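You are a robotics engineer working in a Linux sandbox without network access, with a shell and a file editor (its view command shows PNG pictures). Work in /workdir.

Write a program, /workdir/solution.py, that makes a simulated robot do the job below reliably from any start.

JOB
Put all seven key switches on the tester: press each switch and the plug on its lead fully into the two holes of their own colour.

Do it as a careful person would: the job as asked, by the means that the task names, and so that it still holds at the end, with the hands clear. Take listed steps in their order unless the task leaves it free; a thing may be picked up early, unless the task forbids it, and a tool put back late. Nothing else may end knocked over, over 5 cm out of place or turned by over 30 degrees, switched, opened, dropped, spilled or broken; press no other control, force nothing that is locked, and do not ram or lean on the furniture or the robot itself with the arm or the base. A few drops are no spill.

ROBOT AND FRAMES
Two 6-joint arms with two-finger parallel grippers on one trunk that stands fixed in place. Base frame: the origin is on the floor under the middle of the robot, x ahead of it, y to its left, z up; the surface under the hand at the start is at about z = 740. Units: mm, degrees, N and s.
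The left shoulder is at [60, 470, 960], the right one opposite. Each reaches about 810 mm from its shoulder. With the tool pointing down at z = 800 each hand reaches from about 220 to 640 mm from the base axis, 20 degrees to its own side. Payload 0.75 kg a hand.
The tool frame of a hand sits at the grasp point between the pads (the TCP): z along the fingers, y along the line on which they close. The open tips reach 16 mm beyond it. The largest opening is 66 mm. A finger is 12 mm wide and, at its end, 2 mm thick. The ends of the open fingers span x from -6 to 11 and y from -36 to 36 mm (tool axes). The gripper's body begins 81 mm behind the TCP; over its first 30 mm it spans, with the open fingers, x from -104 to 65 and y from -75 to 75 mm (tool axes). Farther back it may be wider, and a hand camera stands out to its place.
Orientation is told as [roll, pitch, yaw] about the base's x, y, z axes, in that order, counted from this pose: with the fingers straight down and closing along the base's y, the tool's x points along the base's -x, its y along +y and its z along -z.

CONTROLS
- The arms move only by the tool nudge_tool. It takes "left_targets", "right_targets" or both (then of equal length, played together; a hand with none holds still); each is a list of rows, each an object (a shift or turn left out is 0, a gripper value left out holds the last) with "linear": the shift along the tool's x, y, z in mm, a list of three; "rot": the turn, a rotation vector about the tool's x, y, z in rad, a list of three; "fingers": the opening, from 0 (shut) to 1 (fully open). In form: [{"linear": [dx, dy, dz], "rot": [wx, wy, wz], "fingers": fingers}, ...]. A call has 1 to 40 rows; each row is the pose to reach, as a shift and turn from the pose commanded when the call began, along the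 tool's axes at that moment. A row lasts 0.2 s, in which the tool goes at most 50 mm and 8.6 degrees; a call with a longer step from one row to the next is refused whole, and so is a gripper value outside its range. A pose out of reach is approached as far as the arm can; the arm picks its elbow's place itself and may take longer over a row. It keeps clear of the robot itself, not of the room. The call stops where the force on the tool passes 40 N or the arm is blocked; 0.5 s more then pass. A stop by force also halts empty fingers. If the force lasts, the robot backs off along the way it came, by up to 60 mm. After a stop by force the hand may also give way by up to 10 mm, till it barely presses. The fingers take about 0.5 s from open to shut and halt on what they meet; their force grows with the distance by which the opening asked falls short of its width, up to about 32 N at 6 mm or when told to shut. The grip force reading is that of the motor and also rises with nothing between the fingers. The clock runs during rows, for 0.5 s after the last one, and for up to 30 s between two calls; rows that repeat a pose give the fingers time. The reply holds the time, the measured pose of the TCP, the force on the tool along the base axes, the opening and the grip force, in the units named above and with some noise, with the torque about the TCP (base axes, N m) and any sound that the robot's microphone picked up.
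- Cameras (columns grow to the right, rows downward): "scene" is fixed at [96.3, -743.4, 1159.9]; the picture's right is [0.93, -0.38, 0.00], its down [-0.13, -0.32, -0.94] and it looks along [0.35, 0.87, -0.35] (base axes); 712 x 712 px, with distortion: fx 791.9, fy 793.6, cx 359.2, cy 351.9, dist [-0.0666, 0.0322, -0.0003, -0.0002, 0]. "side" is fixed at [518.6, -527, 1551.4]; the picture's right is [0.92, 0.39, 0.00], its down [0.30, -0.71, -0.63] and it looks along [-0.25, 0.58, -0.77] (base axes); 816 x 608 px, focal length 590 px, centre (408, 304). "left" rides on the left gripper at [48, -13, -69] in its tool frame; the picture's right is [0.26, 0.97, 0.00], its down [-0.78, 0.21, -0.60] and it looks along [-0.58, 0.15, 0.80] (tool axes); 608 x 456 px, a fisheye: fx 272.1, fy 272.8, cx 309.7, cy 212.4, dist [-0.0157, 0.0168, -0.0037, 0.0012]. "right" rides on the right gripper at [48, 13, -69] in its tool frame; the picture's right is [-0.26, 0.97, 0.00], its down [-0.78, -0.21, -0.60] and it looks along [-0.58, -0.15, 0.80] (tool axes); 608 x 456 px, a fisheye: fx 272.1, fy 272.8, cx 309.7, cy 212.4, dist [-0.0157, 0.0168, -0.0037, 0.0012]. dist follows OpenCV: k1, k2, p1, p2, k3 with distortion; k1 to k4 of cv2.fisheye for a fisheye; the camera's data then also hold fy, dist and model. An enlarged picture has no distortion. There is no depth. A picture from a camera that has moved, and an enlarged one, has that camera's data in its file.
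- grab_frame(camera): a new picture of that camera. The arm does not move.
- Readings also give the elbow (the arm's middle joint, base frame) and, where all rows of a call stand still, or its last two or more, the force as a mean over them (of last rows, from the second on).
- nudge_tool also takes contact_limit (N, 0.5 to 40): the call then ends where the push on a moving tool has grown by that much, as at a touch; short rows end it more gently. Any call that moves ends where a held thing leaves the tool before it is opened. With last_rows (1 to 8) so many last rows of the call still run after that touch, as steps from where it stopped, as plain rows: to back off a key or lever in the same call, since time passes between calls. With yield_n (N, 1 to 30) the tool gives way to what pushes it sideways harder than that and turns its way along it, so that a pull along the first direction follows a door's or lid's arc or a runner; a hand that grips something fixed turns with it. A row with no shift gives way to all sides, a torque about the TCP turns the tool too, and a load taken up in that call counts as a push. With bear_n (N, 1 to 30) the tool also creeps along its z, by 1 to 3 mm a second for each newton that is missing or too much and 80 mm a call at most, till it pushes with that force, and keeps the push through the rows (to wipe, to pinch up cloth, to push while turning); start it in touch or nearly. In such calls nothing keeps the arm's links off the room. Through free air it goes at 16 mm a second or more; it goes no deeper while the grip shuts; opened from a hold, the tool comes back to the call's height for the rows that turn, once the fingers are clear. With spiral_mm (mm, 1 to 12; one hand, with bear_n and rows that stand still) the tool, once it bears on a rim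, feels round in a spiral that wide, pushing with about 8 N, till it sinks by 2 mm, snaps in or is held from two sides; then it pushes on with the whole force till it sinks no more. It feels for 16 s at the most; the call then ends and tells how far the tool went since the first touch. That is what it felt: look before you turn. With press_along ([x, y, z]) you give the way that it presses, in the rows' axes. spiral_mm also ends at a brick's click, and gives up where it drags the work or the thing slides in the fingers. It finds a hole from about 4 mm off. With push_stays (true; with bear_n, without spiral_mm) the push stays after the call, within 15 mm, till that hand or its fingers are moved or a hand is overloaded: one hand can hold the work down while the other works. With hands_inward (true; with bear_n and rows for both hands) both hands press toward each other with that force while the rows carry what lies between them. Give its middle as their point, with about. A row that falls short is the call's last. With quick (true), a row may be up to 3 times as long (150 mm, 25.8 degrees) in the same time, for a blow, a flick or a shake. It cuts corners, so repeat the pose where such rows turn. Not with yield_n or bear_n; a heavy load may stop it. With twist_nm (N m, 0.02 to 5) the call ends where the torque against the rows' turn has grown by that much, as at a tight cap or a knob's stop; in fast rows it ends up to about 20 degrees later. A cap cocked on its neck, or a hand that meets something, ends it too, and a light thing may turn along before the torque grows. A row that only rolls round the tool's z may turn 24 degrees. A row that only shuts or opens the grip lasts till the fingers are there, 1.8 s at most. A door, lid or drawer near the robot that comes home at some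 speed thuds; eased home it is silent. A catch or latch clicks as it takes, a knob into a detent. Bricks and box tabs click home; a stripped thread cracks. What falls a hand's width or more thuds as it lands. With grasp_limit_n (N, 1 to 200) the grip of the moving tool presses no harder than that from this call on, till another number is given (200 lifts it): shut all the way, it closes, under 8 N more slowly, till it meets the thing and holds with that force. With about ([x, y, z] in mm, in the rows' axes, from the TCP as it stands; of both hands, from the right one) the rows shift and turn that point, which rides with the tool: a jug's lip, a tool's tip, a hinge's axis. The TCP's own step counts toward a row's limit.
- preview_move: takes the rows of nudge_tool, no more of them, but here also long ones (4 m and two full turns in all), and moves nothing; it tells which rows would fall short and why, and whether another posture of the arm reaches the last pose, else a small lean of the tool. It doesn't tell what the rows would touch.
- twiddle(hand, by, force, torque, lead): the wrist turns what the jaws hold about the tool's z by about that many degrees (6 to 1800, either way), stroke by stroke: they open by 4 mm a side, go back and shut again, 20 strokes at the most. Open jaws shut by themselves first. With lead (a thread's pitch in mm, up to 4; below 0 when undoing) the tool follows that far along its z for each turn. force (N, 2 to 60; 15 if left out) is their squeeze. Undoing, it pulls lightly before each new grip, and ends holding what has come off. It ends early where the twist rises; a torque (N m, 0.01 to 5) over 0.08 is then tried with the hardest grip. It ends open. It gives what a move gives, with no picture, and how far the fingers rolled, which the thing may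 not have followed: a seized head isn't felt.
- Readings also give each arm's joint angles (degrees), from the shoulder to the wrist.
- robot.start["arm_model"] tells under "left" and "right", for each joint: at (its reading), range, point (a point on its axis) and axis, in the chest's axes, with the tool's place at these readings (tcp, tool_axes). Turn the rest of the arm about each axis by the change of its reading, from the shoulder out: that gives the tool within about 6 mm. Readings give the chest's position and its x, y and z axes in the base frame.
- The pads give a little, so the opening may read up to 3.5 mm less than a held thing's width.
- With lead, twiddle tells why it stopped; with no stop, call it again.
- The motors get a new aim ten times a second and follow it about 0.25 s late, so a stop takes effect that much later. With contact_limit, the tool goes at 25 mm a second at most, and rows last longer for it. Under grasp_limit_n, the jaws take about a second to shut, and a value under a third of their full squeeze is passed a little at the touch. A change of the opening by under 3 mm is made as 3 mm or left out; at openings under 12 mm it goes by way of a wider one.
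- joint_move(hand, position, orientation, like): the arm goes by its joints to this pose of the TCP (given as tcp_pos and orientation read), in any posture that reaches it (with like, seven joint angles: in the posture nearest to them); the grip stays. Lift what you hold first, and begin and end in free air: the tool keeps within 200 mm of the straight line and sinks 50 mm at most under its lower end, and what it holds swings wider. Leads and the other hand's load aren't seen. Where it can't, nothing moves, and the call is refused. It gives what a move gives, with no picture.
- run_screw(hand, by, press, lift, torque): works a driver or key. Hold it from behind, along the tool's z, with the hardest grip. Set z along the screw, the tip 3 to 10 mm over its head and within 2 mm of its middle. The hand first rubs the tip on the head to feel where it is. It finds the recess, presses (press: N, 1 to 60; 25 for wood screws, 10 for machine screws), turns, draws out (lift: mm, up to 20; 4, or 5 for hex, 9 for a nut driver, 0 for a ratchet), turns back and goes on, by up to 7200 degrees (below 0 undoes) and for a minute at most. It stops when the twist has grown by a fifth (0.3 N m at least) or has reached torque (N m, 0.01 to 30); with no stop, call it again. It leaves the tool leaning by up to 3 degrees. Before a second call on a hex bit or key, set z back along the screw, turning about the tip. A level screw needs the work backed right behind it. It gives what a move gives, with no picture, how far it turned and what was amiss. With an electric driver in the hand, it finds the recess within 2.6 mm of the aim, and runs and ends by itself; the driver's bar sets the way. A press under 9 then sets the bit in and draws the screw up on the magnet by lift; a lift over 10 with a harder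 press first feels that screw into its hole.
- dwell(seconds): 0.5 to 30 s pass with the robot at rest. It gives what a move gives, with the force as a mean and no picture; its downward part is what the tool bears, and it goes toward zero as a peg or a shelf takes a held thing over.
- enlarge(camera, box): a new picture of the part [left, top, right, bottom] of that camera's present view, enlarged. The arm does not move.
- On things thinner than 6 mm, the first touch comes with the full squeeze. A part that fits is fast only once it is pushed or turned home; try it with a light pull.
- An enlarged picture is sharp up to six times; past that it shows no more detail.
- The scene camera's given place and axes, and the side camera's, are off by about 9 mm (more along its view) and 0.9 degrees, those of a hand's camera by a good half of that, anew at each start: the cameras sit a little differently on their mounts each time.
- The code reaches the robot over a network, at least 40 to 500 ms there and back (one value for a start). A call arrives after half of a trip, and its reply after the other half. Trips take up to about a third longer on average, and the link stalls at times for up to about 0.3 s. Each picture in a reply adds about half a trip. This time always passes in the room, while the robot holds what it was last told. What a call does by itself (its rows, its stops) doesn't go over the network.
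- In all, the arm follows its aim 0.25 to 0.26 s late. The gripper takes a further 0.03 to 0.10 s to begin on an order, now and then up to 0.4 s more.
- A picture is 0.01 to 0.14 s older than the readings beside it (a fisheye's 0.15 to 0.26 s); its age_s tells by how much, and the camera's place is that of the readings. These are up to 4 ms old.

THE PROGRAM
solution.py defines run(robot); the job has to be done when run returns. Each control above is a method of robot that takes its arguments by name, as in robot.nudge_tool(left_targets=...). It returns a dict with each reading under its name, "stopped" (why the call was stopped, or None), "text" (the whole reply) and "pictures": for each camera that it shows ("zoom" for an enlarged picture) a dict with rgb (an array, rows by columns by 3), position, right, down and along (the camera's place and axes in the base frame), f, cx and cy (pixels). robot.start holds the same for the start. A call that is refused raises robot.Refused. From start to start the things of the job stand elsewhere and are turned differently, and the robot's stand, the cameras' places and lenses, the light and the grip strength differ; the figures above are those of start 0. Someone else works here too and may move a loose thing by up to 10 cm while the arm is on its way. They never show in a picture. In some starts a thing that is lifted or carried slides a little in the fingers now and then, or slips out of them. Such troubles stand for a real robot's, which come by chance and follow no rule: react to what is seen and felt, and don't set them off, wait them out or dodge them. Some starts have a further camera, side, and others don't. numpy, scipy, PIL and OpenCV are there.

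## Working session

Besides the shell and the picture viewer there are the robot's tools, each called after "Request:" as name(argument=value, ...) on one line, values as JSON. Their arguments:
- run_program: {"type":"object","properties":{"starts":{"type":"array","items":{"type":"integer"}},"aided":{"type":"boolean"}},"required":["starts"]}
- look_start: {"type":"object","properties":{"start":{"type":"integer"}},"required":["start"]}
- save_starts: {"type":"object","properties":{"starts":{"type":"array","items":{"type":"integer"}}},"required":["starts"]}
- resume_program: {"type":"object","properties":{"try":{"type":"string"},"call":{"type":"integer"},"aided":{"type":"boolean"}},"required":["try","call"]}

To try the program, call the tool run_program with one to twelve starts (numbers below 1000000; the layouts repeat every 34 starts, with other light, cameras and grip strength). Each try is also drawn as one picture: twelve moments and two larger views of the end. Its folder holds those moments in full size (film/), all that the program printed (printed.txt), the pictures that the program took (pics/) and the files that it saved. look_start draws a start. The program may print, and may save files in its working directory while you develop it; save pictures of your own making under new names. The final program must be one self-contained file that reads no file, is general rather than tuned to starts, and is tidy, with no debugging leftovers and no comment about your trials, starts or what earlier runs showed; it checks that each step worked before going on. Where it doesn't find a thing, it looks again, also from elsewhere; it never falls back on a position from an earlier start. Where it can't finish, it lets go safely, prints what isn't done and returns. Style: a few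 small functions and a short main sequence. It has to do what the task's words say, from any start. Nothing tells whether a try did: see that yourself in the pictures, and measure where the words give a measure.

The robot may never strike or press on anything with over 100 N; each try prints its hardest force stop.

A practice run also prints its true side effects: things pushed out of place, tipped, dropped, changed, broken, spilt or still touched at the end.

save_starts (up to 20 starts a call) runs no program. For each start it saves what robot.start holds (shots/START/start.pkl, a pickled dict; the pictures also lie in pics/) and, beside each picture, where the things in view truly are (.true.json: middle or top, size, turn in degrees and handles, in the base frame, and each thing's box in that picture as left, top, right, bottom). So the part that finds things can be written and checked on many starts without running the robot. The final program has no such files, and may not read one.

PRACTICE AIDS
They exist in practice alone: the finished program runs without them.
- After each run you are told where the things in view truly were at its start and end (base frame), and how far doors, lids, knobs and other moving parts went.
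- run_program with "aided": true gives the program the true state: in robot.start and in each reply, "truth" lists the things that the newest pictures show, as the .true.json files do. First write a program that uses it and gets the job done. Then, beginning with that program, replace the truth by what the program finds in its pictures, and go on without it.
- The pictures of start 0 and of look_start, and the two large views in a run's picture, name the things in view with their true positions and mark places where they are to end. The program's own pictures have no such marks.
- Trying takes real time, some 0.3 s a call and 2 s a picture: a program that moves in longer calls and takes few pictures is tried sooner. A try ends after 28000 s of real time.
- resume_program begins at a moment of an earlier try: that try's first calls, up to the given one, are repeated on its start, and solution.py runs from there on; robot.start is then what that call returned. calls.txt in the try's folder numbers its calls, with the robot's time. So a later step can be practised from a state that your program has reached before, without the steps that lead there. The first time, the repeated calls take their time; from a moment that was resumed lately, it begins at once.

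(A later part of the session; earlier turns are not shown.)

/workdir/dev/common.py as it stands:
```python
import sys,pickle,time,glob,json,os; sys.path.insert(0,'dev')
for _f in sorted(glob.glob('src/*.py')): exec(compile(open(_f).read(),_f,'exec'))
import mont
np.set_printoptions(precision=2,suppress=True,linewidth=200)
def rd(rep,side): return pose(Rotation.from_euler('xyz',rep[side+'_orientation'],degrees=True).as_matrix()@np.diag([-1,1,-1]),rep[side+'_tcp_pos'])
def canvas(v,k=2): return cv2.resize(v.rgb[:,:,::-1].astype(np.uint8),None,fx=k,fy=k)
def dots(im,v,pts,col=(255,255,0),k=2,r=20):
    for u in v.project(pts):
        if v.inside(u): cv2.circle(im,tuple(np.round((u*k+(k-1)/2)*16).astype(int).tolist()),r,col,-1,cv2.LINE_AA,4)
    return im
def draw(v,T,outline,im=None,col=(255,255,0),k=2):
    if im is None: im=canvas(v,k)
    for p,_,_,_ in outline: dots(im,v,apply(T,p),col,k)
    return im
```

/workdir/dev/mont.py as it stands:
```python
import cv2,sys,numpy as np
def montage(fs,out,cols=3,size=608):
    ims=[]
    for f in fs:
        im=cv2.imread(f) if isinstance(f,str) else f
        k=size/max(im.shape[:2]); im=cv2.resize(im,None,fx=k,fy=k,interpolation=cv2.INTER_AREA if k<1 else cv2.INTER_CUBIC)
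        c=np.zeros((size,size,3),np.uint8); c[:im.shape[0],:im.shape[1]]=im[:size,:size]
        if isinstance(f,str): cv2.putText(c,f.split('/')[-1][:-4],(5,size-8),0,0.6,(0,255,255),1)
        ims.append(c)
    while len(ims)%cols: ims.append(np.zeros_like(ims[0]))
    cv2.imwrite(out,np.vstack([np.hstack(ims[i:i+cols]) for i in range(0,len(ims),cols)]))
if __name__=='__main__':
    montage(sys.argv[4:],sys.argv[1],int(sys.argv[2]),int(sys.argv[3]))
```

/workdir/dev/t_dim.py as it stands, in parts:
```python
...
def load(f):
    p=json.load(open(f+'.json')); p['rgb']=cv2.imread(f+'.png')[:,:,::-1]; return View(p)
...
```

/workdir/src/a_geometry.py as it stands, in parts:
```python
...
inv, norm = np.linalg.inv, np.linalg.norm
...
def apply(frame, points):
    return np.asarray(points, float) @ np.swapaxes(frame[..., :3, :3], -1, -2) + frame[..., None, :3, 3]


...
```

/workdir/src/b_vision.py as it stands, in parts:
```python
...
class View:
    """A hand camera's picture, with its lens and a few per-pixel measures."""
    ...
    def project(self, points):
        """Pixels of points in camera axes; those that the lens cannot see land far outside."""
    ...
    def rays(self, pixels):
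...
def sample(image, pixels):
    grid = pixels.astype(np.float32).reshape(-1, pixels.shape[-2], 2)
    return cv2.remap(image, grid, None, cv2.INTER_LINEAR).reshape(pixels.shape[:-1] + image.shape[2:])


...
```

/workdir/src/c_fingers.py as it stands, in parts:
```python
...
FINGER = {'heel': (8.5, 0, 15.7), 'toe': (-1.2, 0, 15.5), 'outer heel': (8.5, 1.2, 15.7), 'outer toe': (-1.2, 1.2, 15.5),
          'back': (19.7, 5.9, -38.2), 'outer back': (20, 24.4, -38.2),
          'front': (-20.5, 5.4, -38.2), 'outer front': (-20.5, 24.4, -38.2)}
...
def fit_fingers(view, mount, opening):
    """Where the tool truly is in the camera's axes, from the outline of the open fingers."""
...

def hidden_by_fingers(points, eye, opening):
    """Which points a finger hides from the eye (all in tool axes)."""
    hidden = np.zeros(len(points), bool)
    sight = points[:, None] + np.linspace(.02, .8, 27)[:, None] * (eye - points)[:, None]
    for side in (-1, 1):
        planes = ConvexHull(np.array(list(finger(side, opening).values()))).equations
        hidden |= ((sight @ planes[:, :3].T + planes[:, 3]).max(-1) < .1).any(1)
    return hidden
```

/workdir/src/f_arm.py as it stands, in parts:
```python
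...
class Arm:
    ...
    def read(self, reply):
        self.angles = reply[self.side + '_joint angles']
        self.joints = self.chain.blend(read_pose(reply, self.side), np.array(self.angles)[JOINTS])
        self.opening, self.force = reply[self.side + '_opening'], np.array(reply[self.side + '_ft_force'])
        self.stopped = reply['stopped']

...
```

Request:
run_program(starts=[0])

```text
start 0: the program crashed; ended at 86 s after 47 calls; force stops 1, the hardest at 40 N; side effects: ks blue lead a is still touched; picture: runs/019_start0/film.png
truly, at the start (base frame, mm): red switch lead middle [353.0, -39.0, 744.0]; red key switch middle [421.0, -19.0, 750.0], turned -96.0 degrees; red test plug middle [418.0, -71.0, 746.0], turned -96.0 degrees; white switch lead middle [335.0, 385.0, 744.0]; white key switch middle [391.0, 430.0, 750.0], turned -74.0 degrees; white test plug middle [408.0, 380.0, 746.0], turned -74.0 degrees; green switch lead middle [315.0, -120.0, 744.0]; green key switch middle [386.0, -125.0, 750.0], turned -117.0 degrees; green test plug middle [364.0, -173.0, 746.0], turned -117.0 degrees; orange switch lead middle [326.0, 244.0, 744.0]; orange key switch middle [368.0, 302.0, 750.0], turned -58.0 degrees; orange test plug middle [397.0, 259.0, 746.0], turned -58.0 degrees; blue switch lead middle [339.0, -277.0, 744.0]; blue key switch middle [403.0, -245.0, 750.0], turned -86.0 degrees; blue test plug middle [409.0, -297.0, 746.0], turned -86.0 degrees; yellow switch lead middle [377.0, 64.0, 744.0]
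truly, at the end (base frame, mm): red switch lead middle [353.0, -39.0, 744.0]; red key switch middle [421.0, -20.0, 750.0], turned -97.0 degrees; red test plug middle [418.0, -71.0, 746.0], turned -96.0 degrees; white switch lead middle [335.0, 385.0, 744.0]; white key switch middle [391.0, 430.0, 750.0], turned -74.0 degrees; white test plug middle [408.0, 380.0, 746.0], turned -74.0 degrees; green switch lead middle [315.0, -120.0, 744.0]; green key switch middle [386.0, -125.0, 750.0], turned -117.0 degrees; green test plug middle [364.0, -173.0, 746.0], turned -117.0 degrees; orange switch lead middle [326.0, 244.0, 744.0]; orange key switch middle [368.0, 302.0, 750.0], turned -58.0 degrees; orange test plug middle [397.0, 259.0, 746.0], turned -58.0 degrees; blue switch lead middle [433.0, 13.0, 759.0]; blue key switch middle [514.0, 16.0, 777.0], turned -86.0 degrees; blue test plug middle [478.0, -16.0, 748.0], turned -96.0 degrees; yellow switch lead middle [377.0, 64.0, 744.0]
0.37] [-0.1  0.2 -0.6]
   more [ 4.63 -0.29  0.14 14.94  0.48 -0.48] [-4.3 -1.9  1.2]
   send 7 q [ 51.78  54.71  60.87 -22.    35.61  64.97] e [-0.71 -0.95 -0.75 -0.56 -0.67 -0.33] []
F 3 tip [ 6.96 -0.55  0.33 14.97  0.18 -0.37] read [-10.6  -8.2   0.3] tau [-1.36 -0.38 -0.63 -0.28 -0.22 -0.  ] read tau [1.47 2.25 3.96 0.7  2.19 0.07] e [-0.65  0.55 -0.35 -0.56 -0.66 -0.34]
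   send 7 q [ 51.61  55.11  60.22 -21.92  35.62  64.42] e [-1.32 -0.51 -1.21 -0.82 -0.7  -0.32] []
F 6 tip [ 9.62 -0.16  0.08 14.92 -0.02 -0.09] read [-20.  -16.3   6.2] tau [-2.71 -0.76 -1.25 -0.57 -0.45 -0.  ] read tau [2.4  0.24 5.07 0.87 3.39 0.12] e [-1.26  0.99 -0.8  -0.82 -0.7  -0.32]
   send 7 q [ 51.31  55.7   59.2  -21.82  35.76  63.68] e [-1.71 -0.78 -1.17 -1.11 -0.89 -0.15] ['heard: snap']
F 9 tip [14.03 -0.25 -0.11 14.83 -0.31  0.18] read [-24.6 -15.    4.4] tau [-4.07 -1.14 -1.87 -0.86 -0.7  -0.  ] read tau [5.27 1.61 6.1  1.36 3.43 0.02] e [-1.65  0.72 -0.76 -1.1  -0.88 -0.15]
   send 6 q [ 51.35  55.78  59.12 -22.06  35.8   63.84] e [-2.26 -0.88 -1.36 -1.36 -1.24 -0.38] []
F 12 tip [14.19 -0.16 -0.27 14.73 -0.42  0.2 ] read [-29.  -17.8   6.3] tau [-5.42 -1.52 -2.49 -1.15 -0.93 -0.  ] read tau [6.07 1.38 6.98 1.75 4.14 0.15] e [-2.2   0.62 -0.96 -1.36 -1.24 -0.38]
   send 6 q [ 51.38  55.81  58.97 -21.96  36.06  63.63] e [-2.78 -0.99 -1.38 -2.   -1.86 -0.17] ['stops so far: 1, the hardest at 40 N', 'stopped in row 6 (right hand): the force on the tool passed its limit at 40 N (the readings are from after the stop); the commanded pose is now the measured one']
Traceback (most recent call last):
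  File "solution.py", line 857, in run
    arm.send(between(arm.command,arm.chain.forward(aim),3,2)+[arm.chain.forward(aim)]*3)
    ~~~~~~~~^^^^^^^^^^^^^^^^^^^^^^^^^^^^^^^^^^^^^^^^^^^^^^^^^^^^^^^^^^^^^^^^^^^^^^^^^^^^
  File "solution.py", line 777, in _s
    try: _send(self, commands, opening, **options)
         ~~~~~^^^^^^^^^^^^^^^^^^^^^^^^^^^^^^^^^^^^
  File "solution.py", line 623, in send
    raise Trouble(f'the {self.side} arm was stopped: {self.stopped}')
<run_path>.Trouble: the right arm was stopped: stopped in row 6 (right hand): the force on the tool passed its limit at 40 N (the readings are from after the stop); the commanded pose is now the measured one
```

```bash
cd /workdir; cat runs/019_start0/printed.txt | cut -c1-260 | grep -A100 'poke 0' | head -32; ls runs/019_start0 runs/019_start0/pics
```

```text
poke 0 [0.5 1. ] [-4.73 -0.45 -0.97] [-0.13  0.34 -1.56 14.73  0.16 -0.15] [ 1.8  4.3 -0.6]
   more [ 0.58  0.96 -2.61 14.7   0.59 -0.08] [-5.3 -3.7 -0.5]
   more [ 1.    1.73 -2.99 14.67  0.93 -0.34] [-9.6 -6.2  3.1]
poke 1 [0.38 1.55] [-6.53 -0.75 -7.96] [ 1.74  0.17  1.32 15.08 -0.07 -0.13] [3.5 5.8 0.2]
   more [ 2.45 -0.35  0.36 14.88  0.32 -0.37] [-0.1  0.2 -0.6]
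   more [ 4.63 -0.29  0.14 14.94  0.48 -0.48] [-4.3 -1.9  1.2]
   send 7 q [ 51.78  54.71  60.87 -22.    35.61  64.97] e [-0.71 -0.95 -0.75 -0.56 -0.67 -0.33] []
F 3 tip [ 6.96 -0.55  0.33 14.97  0.18 -0.37] read [-10.6  -8.2   0.3] tau [-1.36 -0.38 -0.63 -0.28 -0.22 -0.  ] read tau [1.47 2.25 3.96 0.7  2.19 0.07] e [-0.65  0.55 -0.35 -0.56 -0.66 -0.34]
   send 7 q [ 51.61  55.11  60.22 -21.92  35.62  64.42] e [-1.32 -0.51 -1.21 -0.82 -0.7  -0.32] []
F 6 tip [ 9.62 -0.16  0.08 14.92 -0.02 -0.09] read [-20.  -16.3   6.2] tau [-2.71 -0.76 -1.25 -0.57 -0.45 -0.  ] read tau [2.4  0.24 5.07 0.87 3.39 0.12] e [-1.26  0.99 -0.8  -0.82 -0.7  -0.32]
   send 7 q [ 51.31  55.7   59.2  -21.82  35.76  63.68] e [-1.71 -0.78 -1.17 -1.11 -0.89 -0.15] ['heard: snap']
F 9 tip [14.03 -0.25 -0.11 14.83 -0.31  0.18] read [-24.6 -15.    4.4] tau [-4.07 -1.14 -1.87 -0.86 -0.7  -0.  ] read tau [5.27 1.61 6.1  1.36 3.43 0.02] e [-1.65  0.72 -0.76 -1.1  -0.88 -0.15]
   send 6 q [ 51.35  55.78  59.12 -22.06  35.8   63.84] e [-2.26 -0.88 -1.36 -1.36 -1.24 -0.38] []
F 12 tip [14.19 -0.16 -0.27 14.73 -0.42  0.2 ] read [-29.  -17.8   6.3] tau [-5.42 -1.52 -2.49 -1.15 -0.93 -0.  ] read tau [6.07 1.38 6.98 1.75 4.14 0.15] e [-2.2   0.62 -0.96 -1.36 -1.24 -0.38]
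   send 6 q [ 51.38  55.81  58.97 -21.96  36.06  63.63] e [-2.78 -0.99 -1.38 -2.   -1.86 -0.17] ['stops so far: 1, the hardest at 40 N', 'stopped in row 6 (right hand): the force on the tool passed its limit at 40 N (the readings are from after the stop); the 
Traceback (most recent call last):
  File "solution.py", line 857, in run
    arm.send(between(arm.command,arm.chain.forward(aim),3,2)+[arm.chain.forward(aim)]*3)
    ~~~~~~~~^^^^^^^^^^^^^^^^^^^^^^^^^^^^^^^^^^^^^^^^^^^^^^^^^^^^^^^^^^^^^^^^^^^^^^^^^^^^
  File "solution.py", line 777, in _s
    try: _send(self, commands, opening, **options)
         ~~~~~^^^^^^^^^^^^^^^^^^^^^^^^^^^^^^^^^^^^
  File "solution.py", line 623, in send
    raise Trouble(f'the {self.side} arm was stopped: {self.stopped}')
<run_path>.Trouble: the right arm was stopped: stopped in row 6 (right hand): the force on the tool passed its limit at 40 N (the readings are from after the stop); the commanded pose is now the measured one
runs/019_start0:
calls.txt
film
film.png
fit_001.jpg
fit_002.jpg
fit_003.jpg
fit_004.jpg
fit_005.jpg
fit_006.jpg
fit_007.jpg
fit_008.jpg
fit_009.jpg
fit_010.jpg
fit_011.jpg
fit_012.jpg
pics
printed.txt
solution.py

runs/019_start0/pics:
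000_left.json
000_left.png
000_right.json
000_right.png
000_scene.json
000_scene.png
000_side.json
000_side.png
006_zoom.json
006_zoom.png
009_zoom.json
009_zoom.png
011_zoom.json
011_zoom.png
014_zoom.json
014_zoom.png
016_zoom.json
016_zoom.png
021_zoom.json
021_zoom.png
025_zoom.json
025_zoom.png
028_zoom.json
028_zoom.png
033_zoom.json
033_zoom.png
038_zoom.json
038_zoom.png
043_zoom.json
043_zoom.png
```

View /workdir/runs/019_start0/film.png

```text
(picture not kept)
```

```bash
cd /workdir; ls shots/0 shots/0/pics; ls tmp | head -50; python3 dev/mont.py tmp/a.png 3 600 runs/019_start0/fit_00[5-9].jpg runs/019_start0/fit_01[0-2].jpg
```

```text
shots/0:
pics
start.pkl

shots/0/pics:
000_left.json
000_left.png
000_left.true.json
000_right.json
000_right.png
000_right.true.json
000_scene.json
000_scene.png
000_scene.true.json
000_side.json
000_side.png
000_side.true.json
D.pkl
a.png
m0.png
m1.png
m2.png
tfits.pkl
```

View /workdir/tmp/a.png

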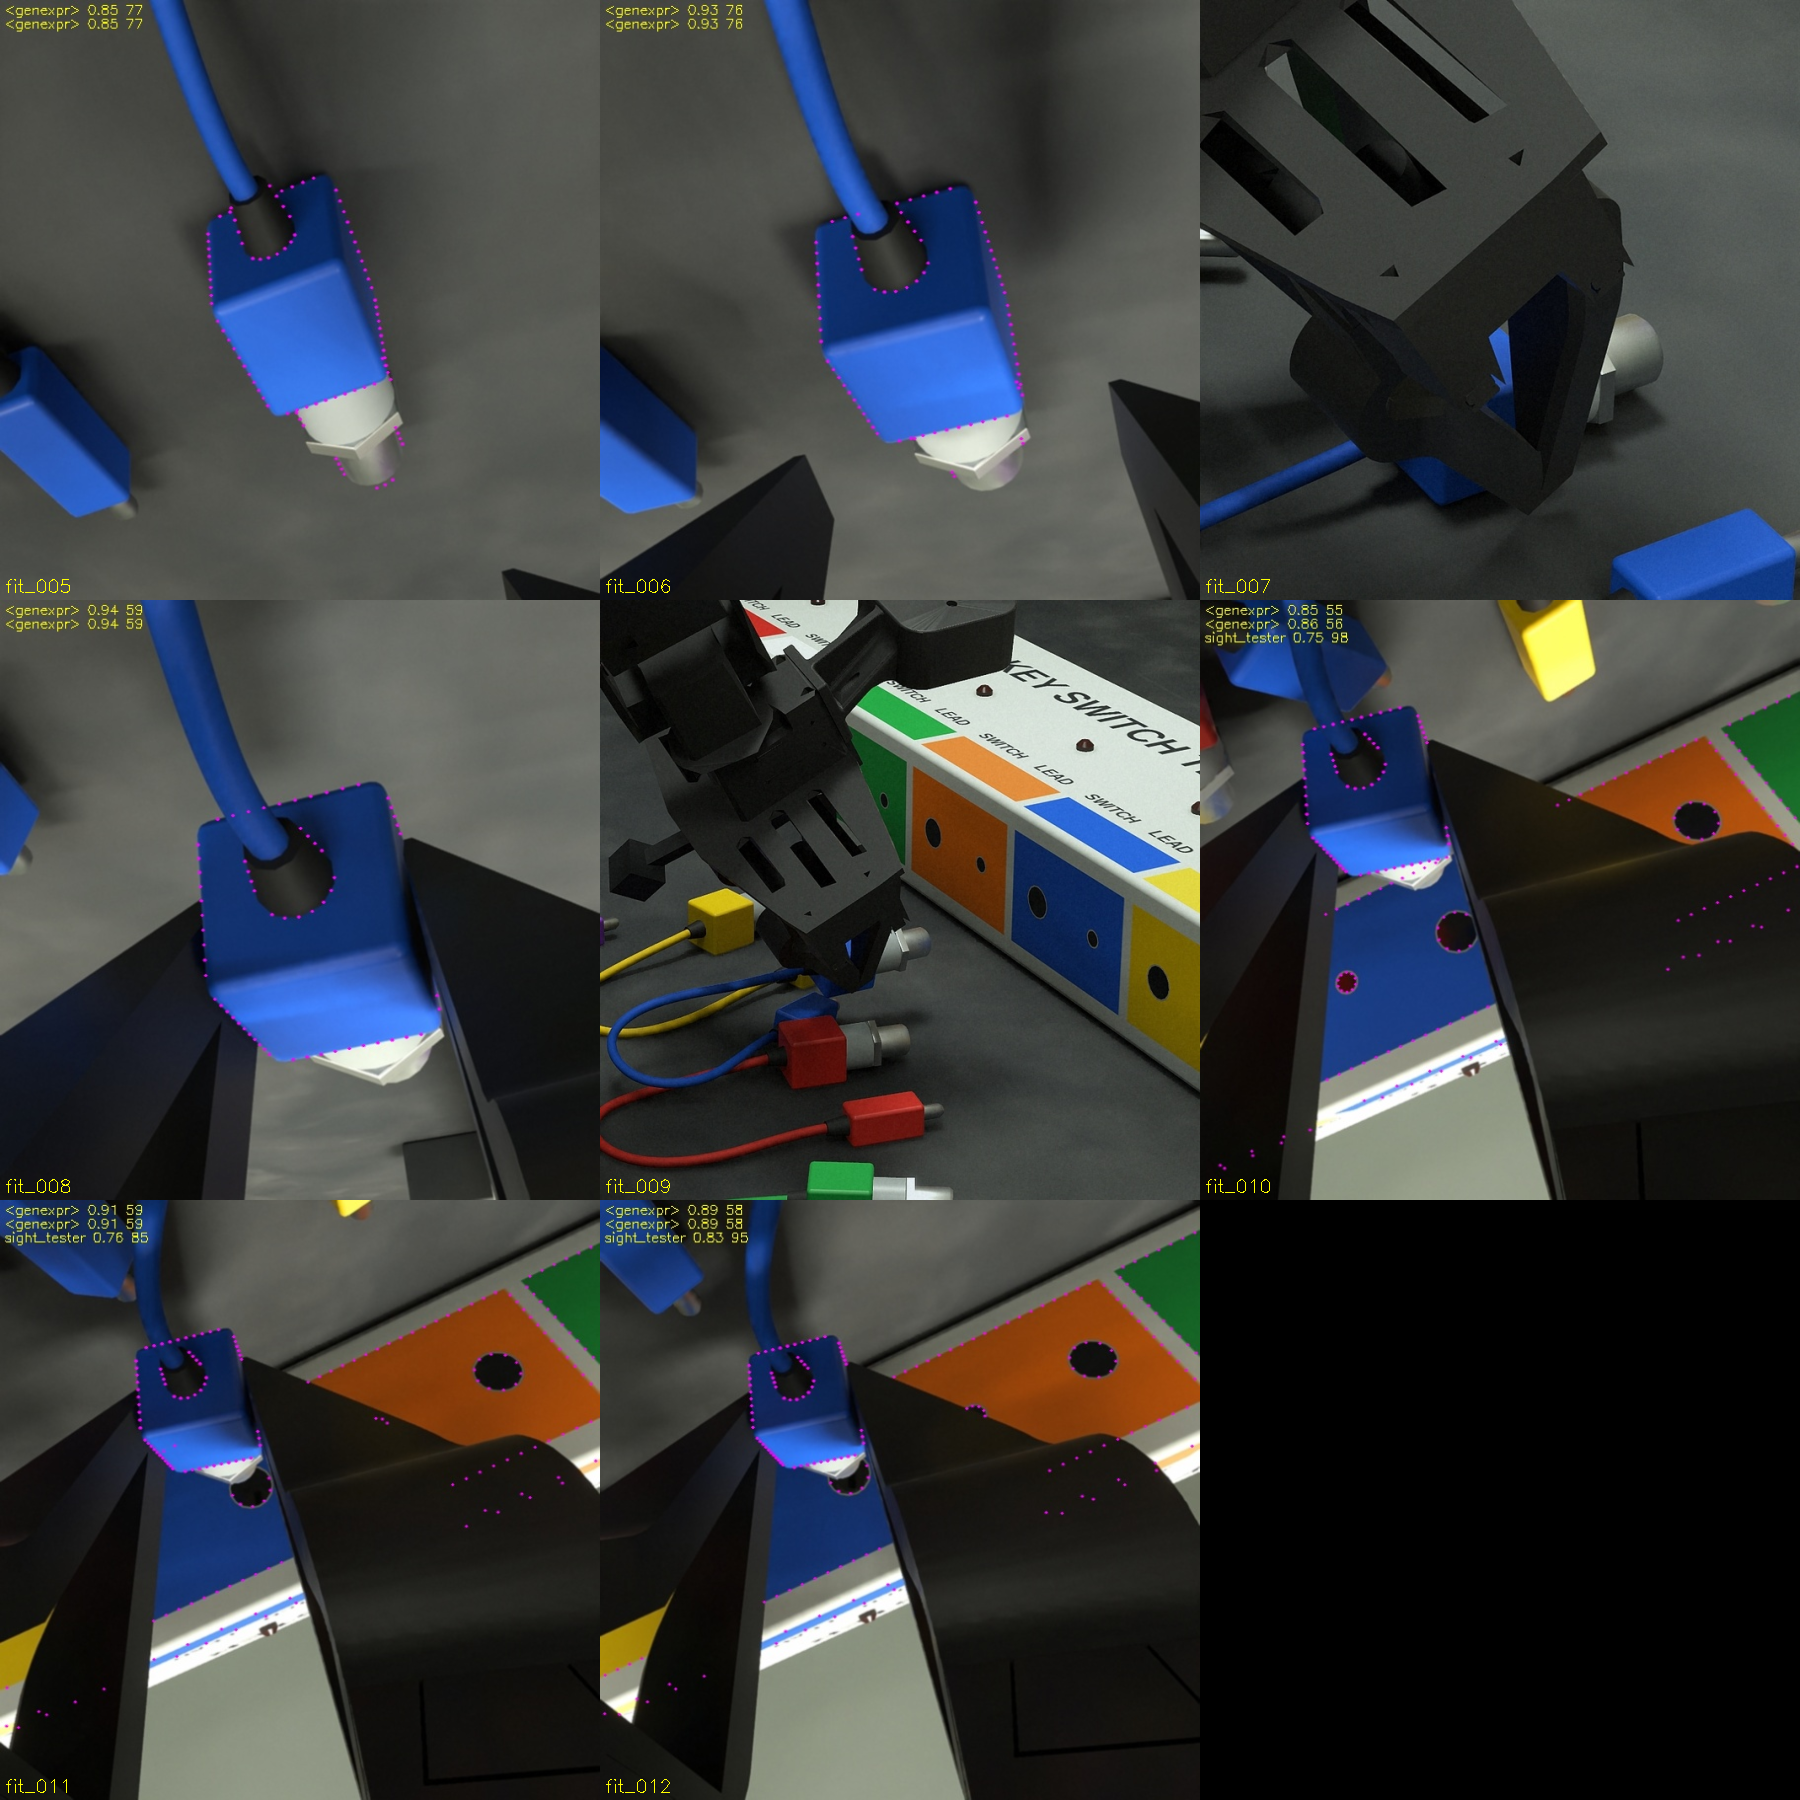

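```bash
cd /workdir; cat dev/t_parts.py | head -30; python3 - <<'EOF'
import pickle
d=pickle.load(open('/workdir/tmp/tfits.pkl','rb')); print(type(d), len(d)); 
k=list(d)[0] if isinstance(d,dict) else 0
print(k,d[k])
EOF
```

```text
exec(open('dev/common.py').read())
ims=[]
for s in map(int,sys.argv[1:]):
  start=pickle.load(open(f'shots/{s}/start.pkl','rb'))
  for side in ('left','right'):
    v=View(start['pictures'][side]);nom=inv(rd(start,side))@v.given
    mount,_=fit_fingers(v,nom,66); tool=rd(start,side); cam=tool@mount
    G=np.array([flat(x,y,775,a) for x in np.arange(360,640,8) for y in np.arange(-220,220,10) for a in np.arange(-15,16,3)])
    W=G[np.argmax(tester_score(v,inv(cam)@G))]
    piv=pose(None,inv(W)[:3]@tool[:,3])
    T,sc=search(lambda p:tester_score(v,p@inv(piv)),inv(cam)@W@piv,(12,12,12,3,3,3),10);T=T@inv(piv)
    ol=tester_outline(v);T,a=refine(v,T,T,(20,20,20,5,5,5),lambda _:ol,(5,3,3))
    cam=W@inv(T); im=draw(v,T,ol)
    def allowed(p):
        q=apply(inv(W),p); return ~((q[...,0]>-3)&(q[...,0]<260)&(abs(q[...,1])<315))
    t=time.time();txt=''
    for c in STATIONS:
        L=lying_parts(v,cam,c,allowed)
        txt+=' '+c+':'+','.join('%s%.2f'%(k[0],r) for r,k,P in L if r>.3)
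        for kind in SHAPES:
            for r,k,P in L:
                if k==kind and r>.45:
                    F=inv(cam)@P
                    F,a=refine(v,F,F,(4,4,.5,1,1,10),lambda f:part_outline(v,f,c,k),(3,2))
                    draw(v,F,part_outline(v,F,c,k),im,(255,0,255) if k=='plug' else (255,255,0)); break
    print(s,side,'%.2f %.1fs'%(sc,time.time()-t),txt)
    ims.append(im[:600])
cv2.imwrite('tmp/a.png',np.vstack([np.hstack(ims[i:i+2]) for i in range(0,len(ims),2)]))
<class 'list'> 96
0 (0, 'right', 2, {'position': array([315.7, -50.1, 978.3]), 'right': array([0.2486, 0.967 , 0.0567]), 'down': array([ 0.6016, -0.2   ,  0.7734]), 'along': array([ 0.7592, -0.1582, -0.6314]), 'f': 272.1, 'cx': 309.7, 'cy': 212.4, 'fy': 272.8, 'dist': array([-0.0157,  0.0168, -0.0037,  0.0012]), 'model': 'fisheye', 'age_s': 0.196, 'rgb': array([[[0, 0, 0],
        [1, 1, 1],
        [0, 0, 0],
        ...,
        [1, 1, 1],
        [0, 0, 0],
        [1, 2, 2]],

       [[1, 0, 0],
        [0, 0, 0],
        [0, 0, 0],
        ...,
        [0, 0, 0],
        [0, 0, 1],
        [2, 1, 1]],

       [[2, 1, 1],
        [0, 0, 0],
        [0, 0, 0],
        ...,
        [0, 0, 0],
        [0, 0, 0],
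        [1, 0, 1]],

       ...,

       [[0, 0, 1],
        [1, 0, 0],
        [0, 0, 0],
        ...,
        [0, 0, 0],
        [0, 0, 0],
        [0, 0, 0]],

       [[0, 0, 1],
        [1, 0, 1],
        [0, 0, 1],
        ...,
        [0, 0, 0],
        [0, 0, 0],
        [0, 0, 0]],

       [[0, 0, 0],
        [2, 1, 1],
        [1, 1, 1],
        ...,
        [0, 0, 0],
        [0, 0, 0],
        [0, 0, 0]]], shape=(456, 608, 3), dtype=uint8)}, array([[ 3.49650935e-01,  9.35347293e-01,  5.35692614e-02,
         1.67748332e+02],
       [ 5.80770164e-01, -2.61260193e-01,  7.71005271e-01,
        -5.68105517e+01],
       [ 7.35153208e-01, -2.38471285e-01, -6.34571672e-01,
         2.68408088e+02],
       [ 0.00000000e+00,  0.00000000e+00,  0.00000000e+00,
         1.00000000e+00]]), array([[-9.68497229e-01,  1.14536501e-03,  2.49021698e-01,
         3.79032337e+02],
       [-7.60247274e-04,  9.99971163e-01, -7.55608597e-03,
        -6.28439902e+01],
       [-2.49023171e-01, -7.50736639e-03, -9.68468430e-01,
         9.23022646e+02],
       [ 0.00000000e+00,  0.00000000e+00,  0.00000000e+00,
         1.00000000e+00]]), array([[-2.57980204e-01, -7.71169620e-01, -5.82016865e-01,
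         5.39208216e+01],
       [ 9.66125155e-01, -2.01573653e-01, -1.61152869e-01,
         1.79272321e+01],
       [ 6.95693115e-03, -6.03875384e-01,  7.97048381e-01,
        -7.56008156e+01],
       [ 0.00000000e+00,  0.00000000e+00,  0.00000000e+00,
         1.00000000e+00]]), {'stopped': None, 'time_s': 9.3, 'left_tcp_pos': [339.2, 329.7, 991.2], 'left_orientation': [0.6, -8.5, 0.1], 'left_ft_force': [4.0, -2.8, 0.2], 'left_moment': [0.0, 0.05, 0.03], 'left_opening': 66.0, 'left_gripper_force': 0.0, 'left_joint angles': [29.7, -11.6, 0.0, 116.5, -5.0, 68.2, 31.3], 'left_elbow': [57.6, 471.0, 1266.0], 'right_tcp_pos': [378.7, -63.1, 923.2], 'right_orientation': [-0.5, -14.4, 0.0], 'right_ft_force': [-5.6, -7.7, -1.6], 'right_moment': [0.19, -0.04, 0.03], 'right_opening': 66.0, 'right_gripper_force': 0.1, 'right_joint angles': [56.6, 29.3, 0.0, 75.3, -13.2, 68.2, 60.8], 'right_elbow': [168.8, -304.0, 1192.0], "right joints allow a turn about the tool's z of": [110.0, -230.0], 'chest position': [0.1, 0.0, 960.0], 'chest axes': [[1.0, 0.0, 0.0], [0.0, 1.0, 0.0], [0.0, 0.0, 1.0]]})
```

```bash
cd /workdir; cat > dev/t_map.py <<'EOF'
exec(open('dev/common.py').read())
ims=[]
for s in map(int,sys.argv[1:]):
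    start=pickle.load(open(f'shots/{s}/start.pkl','rb'))
    cam='side' if 'side' in start['pictures'] else 'scene'
    v=View(start['pictures'][cam])
    ys,xs=np.meshgrid(np.arange(900.,-900,-2),np.arange(800.,100,-2))
    g=np.dstack([xs,ys,0*xs+745])
    im=np.ascontiguousarray(sample(v.rgb,v.project(apply(inv(v.given),g)))[:,:,::-1].astype(np.uint8))
    for x in range(200,800,100): cv2.putText(im,str(x),(0,(800-x)//2+4),0,.4,(0,255,255))
    for y in range(-800,900,200): cv2.putText(im,str(y),((900-y)//2-10,345),0,.4,(0,255,255))
    cv2.putText(im,'%d %s'%(s,cam),(40,20),0,.6,(255,255,255))
    ims.append(im)
cv2.imwrite('tmp/a.png',np.vstack([np.hstack(ims[i:i+2]) for i in range(0,len(ims),2)]))
EOF
python3 - <<'EOF'
import pickle
print([s for s in range(34) if 'side' in pickle.load(open(f'/workdir/shots/{s}/start.pkl','rb'))['pictures']])
EOF
python3 dev/t_map.py 0 1 2 3 4 5 6 7 8 9
```

```text
[0, 1, 2, 3, 4, 5, 6, 7, 8, 9, 10, 11, 12, 13, 14, 15, 16, 17, 18, 19, 20, 21, 22, 23, 24, 25, 26, 27, 28, 29, 30, 31, 32, 33]
```

View /workdir/tmp/a.png

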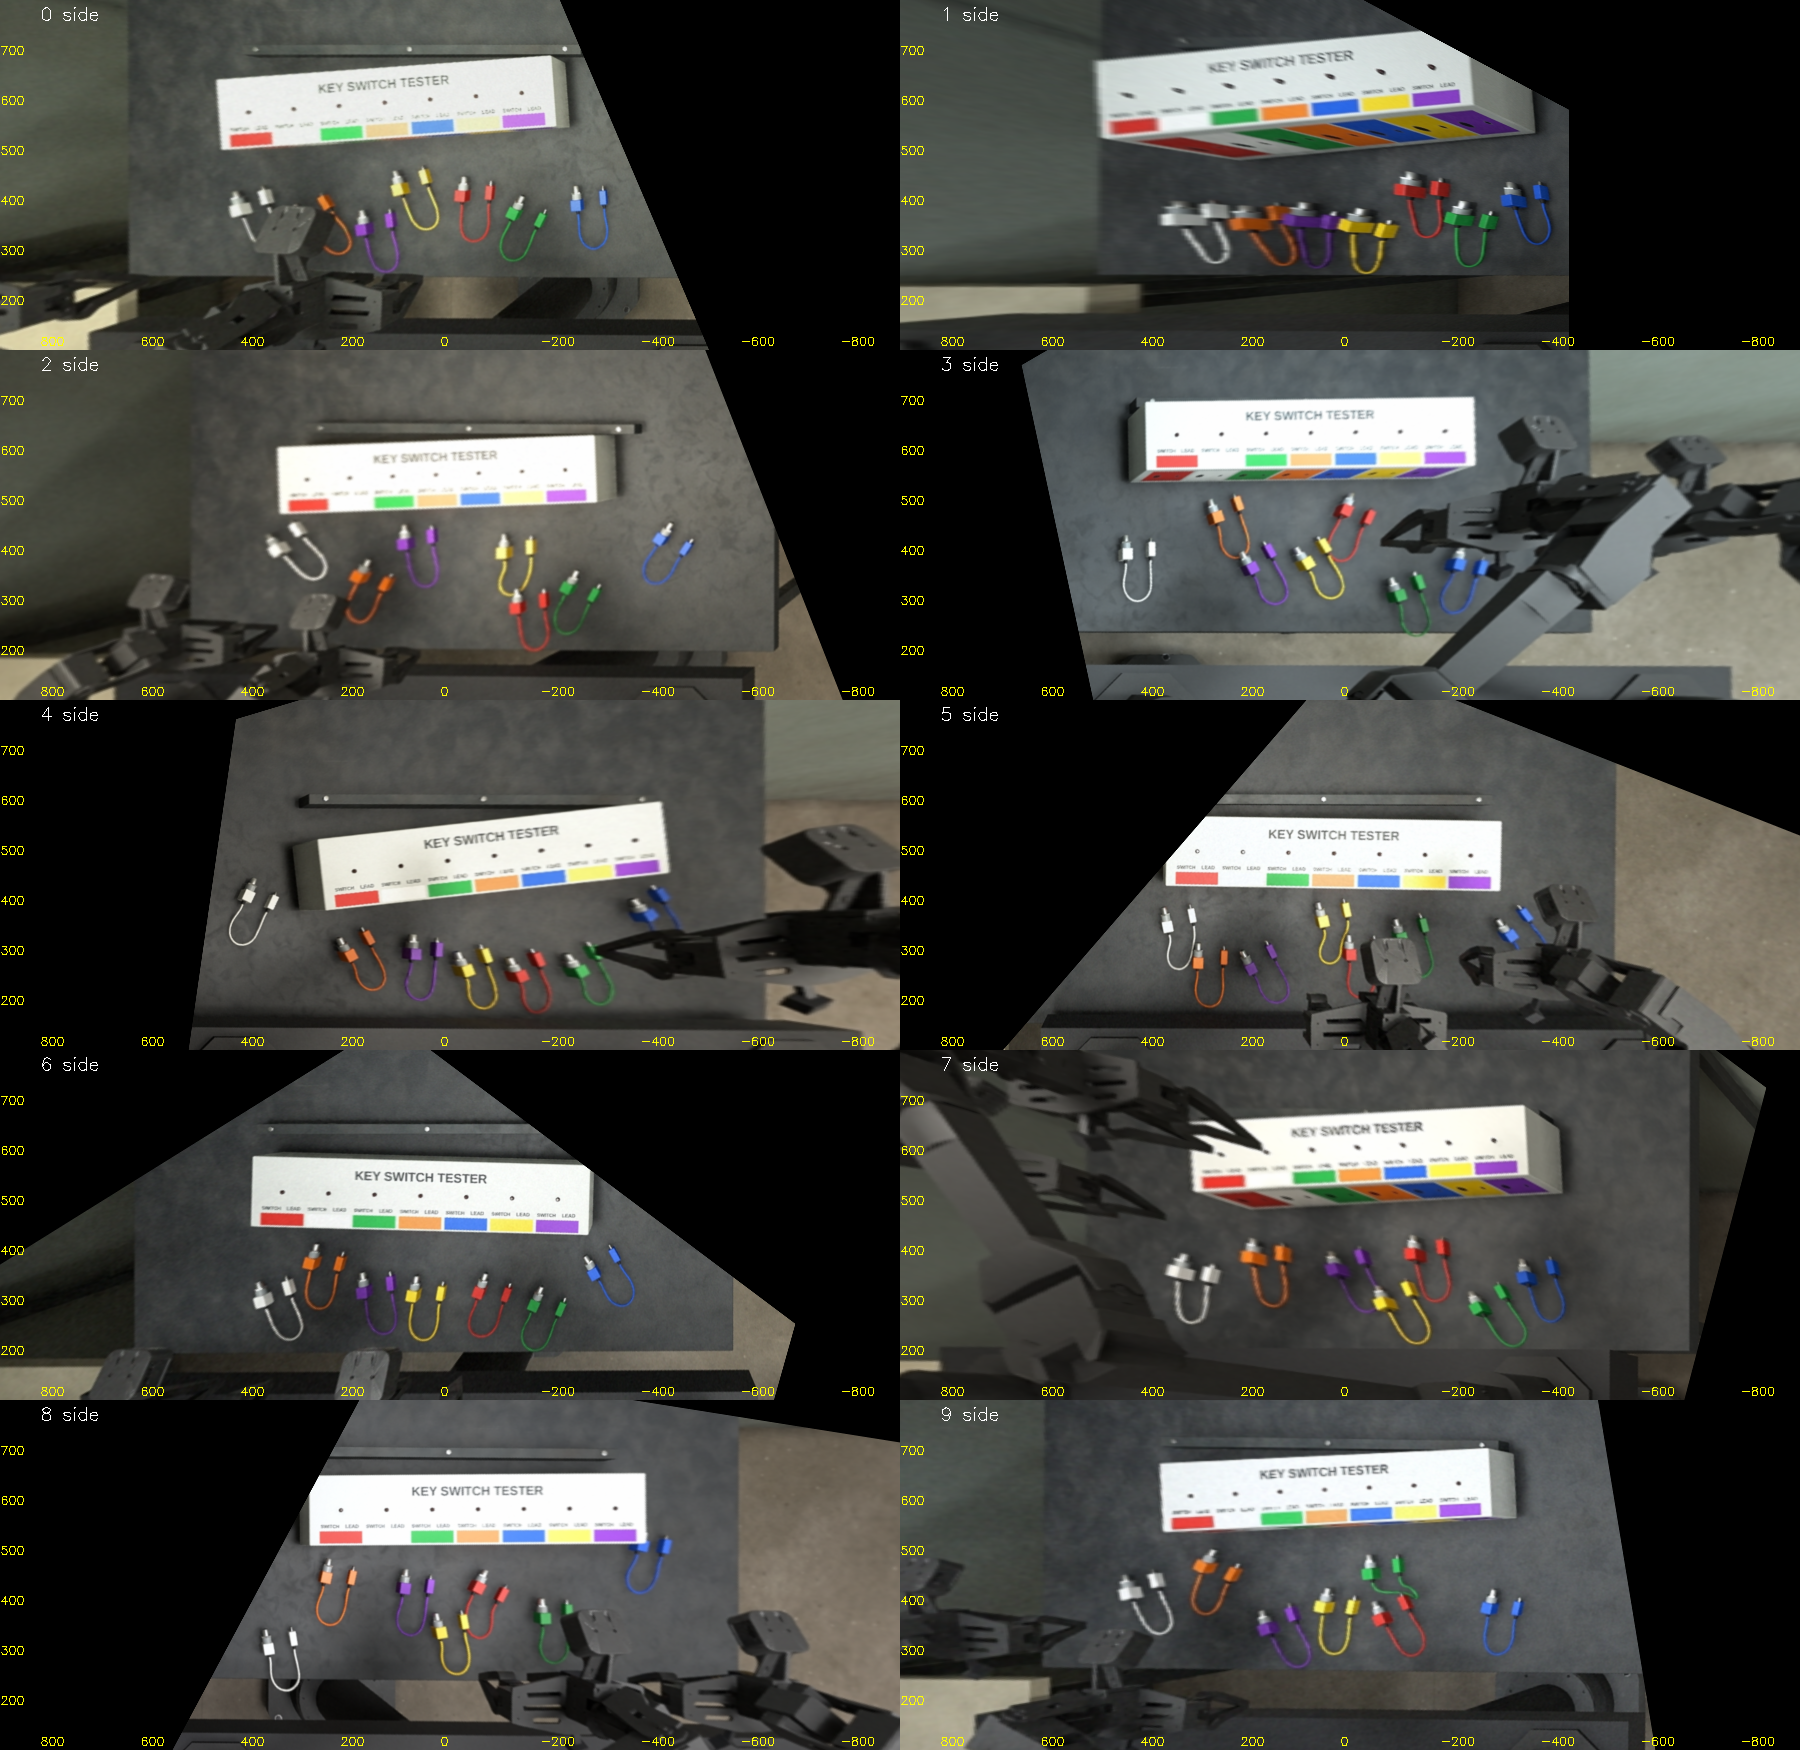

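```bash
cd /workdir; cat > dev/t_knuckle.py <<'EOF'
exec(open('dev/common.py').read())
from PIL import Image
def load(p):
    d=json.load(open(p+'.json')); d['rgb']=np.array(Image.open(p+'.png').convert('RGB')); return d
start=pickle.load(open('shots/0/start.pkl','rb')); ims=[]; mounts={}
def mask(v,mount,op):
    h,w=v.value.shape; px=np.dstack(np.meshgrid(np.arange(4,w,8),np.arange(4,h,8))).reshape(-1,2)
    pts=apply(mount,v.rays(px)*130)
    hid=hidden_by_fingers(pts,mount[:3,3],op)
    im=np.clip(255*(v.rgb[:,:,::-1]/255)**.6,0,255).astype(np.uint8).copy()
    for u in px[hid]: cv2.circle(im,tuple(u.tolist()),1,(255,0,255),-1)
    return cv2.resize(im,(int(w*640/h),640))
for side in ('left','right'):
    v=View(start['pictures'][side]); nom=inv(rd(start,side))@v.given
    mounts[side]=inv(fit_fingers(v,nom,66).pose); ims.append(mask(v,mounts[side],66)); print(mounts[side][:3,3])
row=[]
for n,op in (('028',18.8),('014',38)):
    d=load('runs/019_start0/pics/%s_zoom'%n); v=View(d); j=json.load(open('runs/019_start0/pics/%s_zoom.json'%n))
    print({k:j[k] for k in j if k!='rgb'},v.value.shape)
    row.append(mask(v,mounts['right'],op))
a=np.hstack(ims); b=np.hstack(row); b=np.pad(b,((0,0),(0,a.shape[1]-b.shape[1]),(0,0)))
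cv2.imwrite('tmp/a.png',np.vstack([a,b]))
EOF
python3 - <<'EOF'
s=open('/workdir/src/c_fingers.py').read()
a=s.index('def hidden_by_fingers')
s=s[:a]+'''def finger_solids(opening):
    """The corners of convex pieces that make up the fingers: blade, root and knuckle."""
    angles = np.linspace(0, 2 * np.pi, 12, endpoint=False)
    for side in (-1, 1):
        knuckle = [(side * (15 + 15 * np.cos(a)), y, -36 + 15 * np.sin(a)) for a in angles for y in (5, 27)]
        root = [(x, y, z) for x in (-22, 22) for y in (5, 30) for z in (-38, -81)]
        for corners in (list(FINGER.values()), knuckle, root):
            yield (np.array(corners) + [0, opening / 2, 0]) * [1, side, 1]


def hidden_by_fingers(points, eye, opening):
    """Which points a finger hides from the eye (all in tool axes)."""
    hidden = np.zeros(len(points), bool)
    for corners in finger_solids(opening):
        planes = ConvexHull(corners).equations
        rates = (points - eye) @ planes[:, :3].T
        shares = -(planes[:, :3] @ eye + planes[:, 3]) / (rates + 1e-9)
        hidden |= np.where(rates < 0, shares, 0).max(1) < np.where(rates > 0, shares, .98).min(1).clip(max=.98)
    return hidden
'''
open('/workdir/src/c_fingers.py','w').write(s)
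EOF
python3 dev/t_knuckle.py
```

```text
[ 52.43  -9.26 -72.79]
[ 53.93  17.94 -75.59]
{'position': [96.3, -743.4, 1159.9], 'right': [0.9267, -0.3759, 0.0], 'down': [-0.1302, -0.3211, -0.9381], 'along': [0.3526, 0.8693, -0.3465], 'f': 2710.9, 'cx': 227.3, 'cy': 147.5, 'age_s': 0.134} (712, 712)
{'position': [317.0, -232.6, 858.1], 'right': [0.1776, 0.9767, 0.121], 'down': [0.3677, -0.1798, 0.9124], 'along': [0.9129, -0.1176, -0.391], 'f': 805.9, 'cx': 398.2, 'cy': 743.6, 'age_s': 0.181} (608, 608)
```

View /workdir/tmp/a.png

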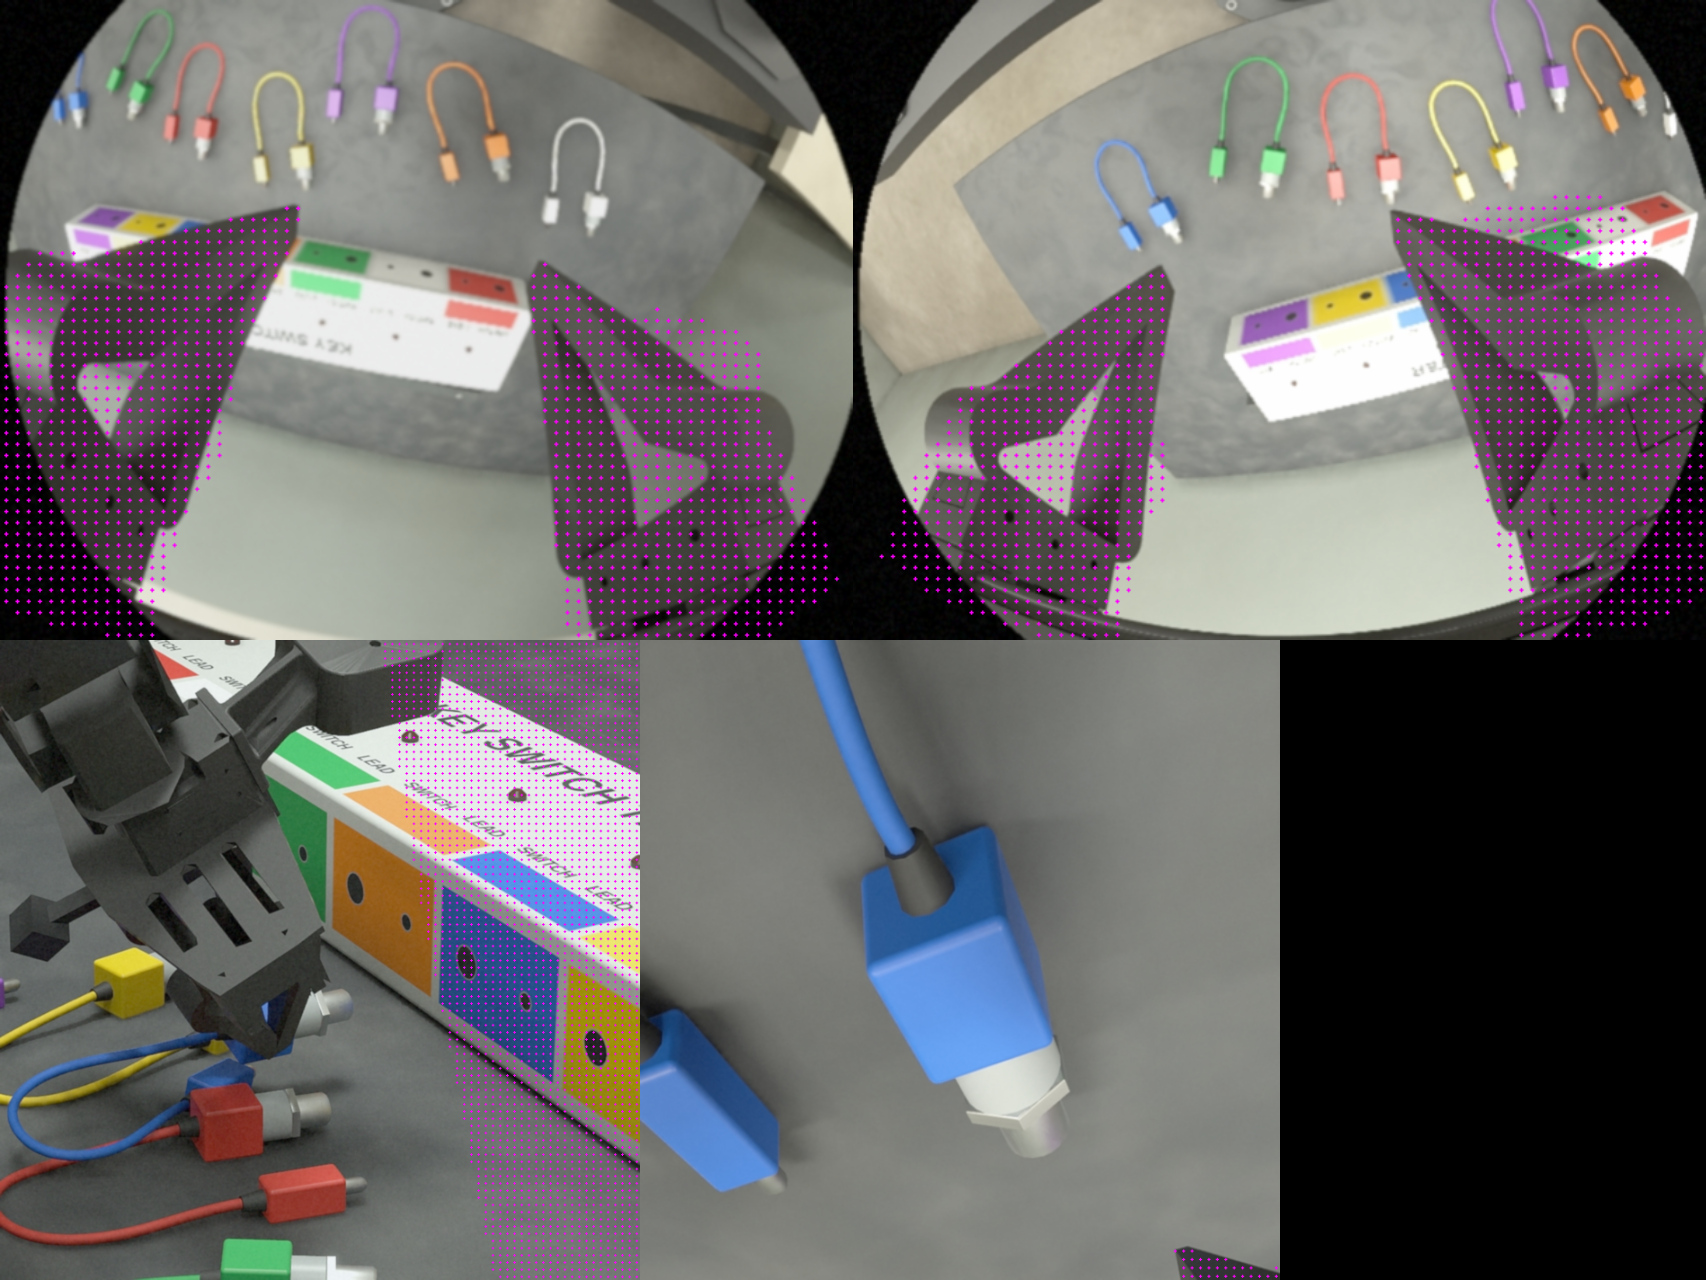

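```bash
cd /workdir; sed -i 's/knuckle = .*/knuckle = [(14 + 14 * np.cos(a), y, -41 + 14 * np.sin(a)) for a in angles for y in (7, 28)]/; s/root = .*/root = [(x, y, z) for x in (-20, 22) for y in (7, 30) for z in (-38, -81)]/' src/c_fingers.py; sed -i "s/(('028',18.8),('014',38))/(('033',18.8),('043',18.8))/" dev/t_knuckle.py; python3 dev/t_knuckle.py >/dev/null; python3 -c "
import cv2; a=cv2.imread('/workdir/tmp/a.png'); cv2.imwrite('/workdir/tmp/a.png',cv2.resize(a,None,fx=.7,fy=.7,interpolation=cv2.INTER_AREA))"
```

```text
(no output)
```

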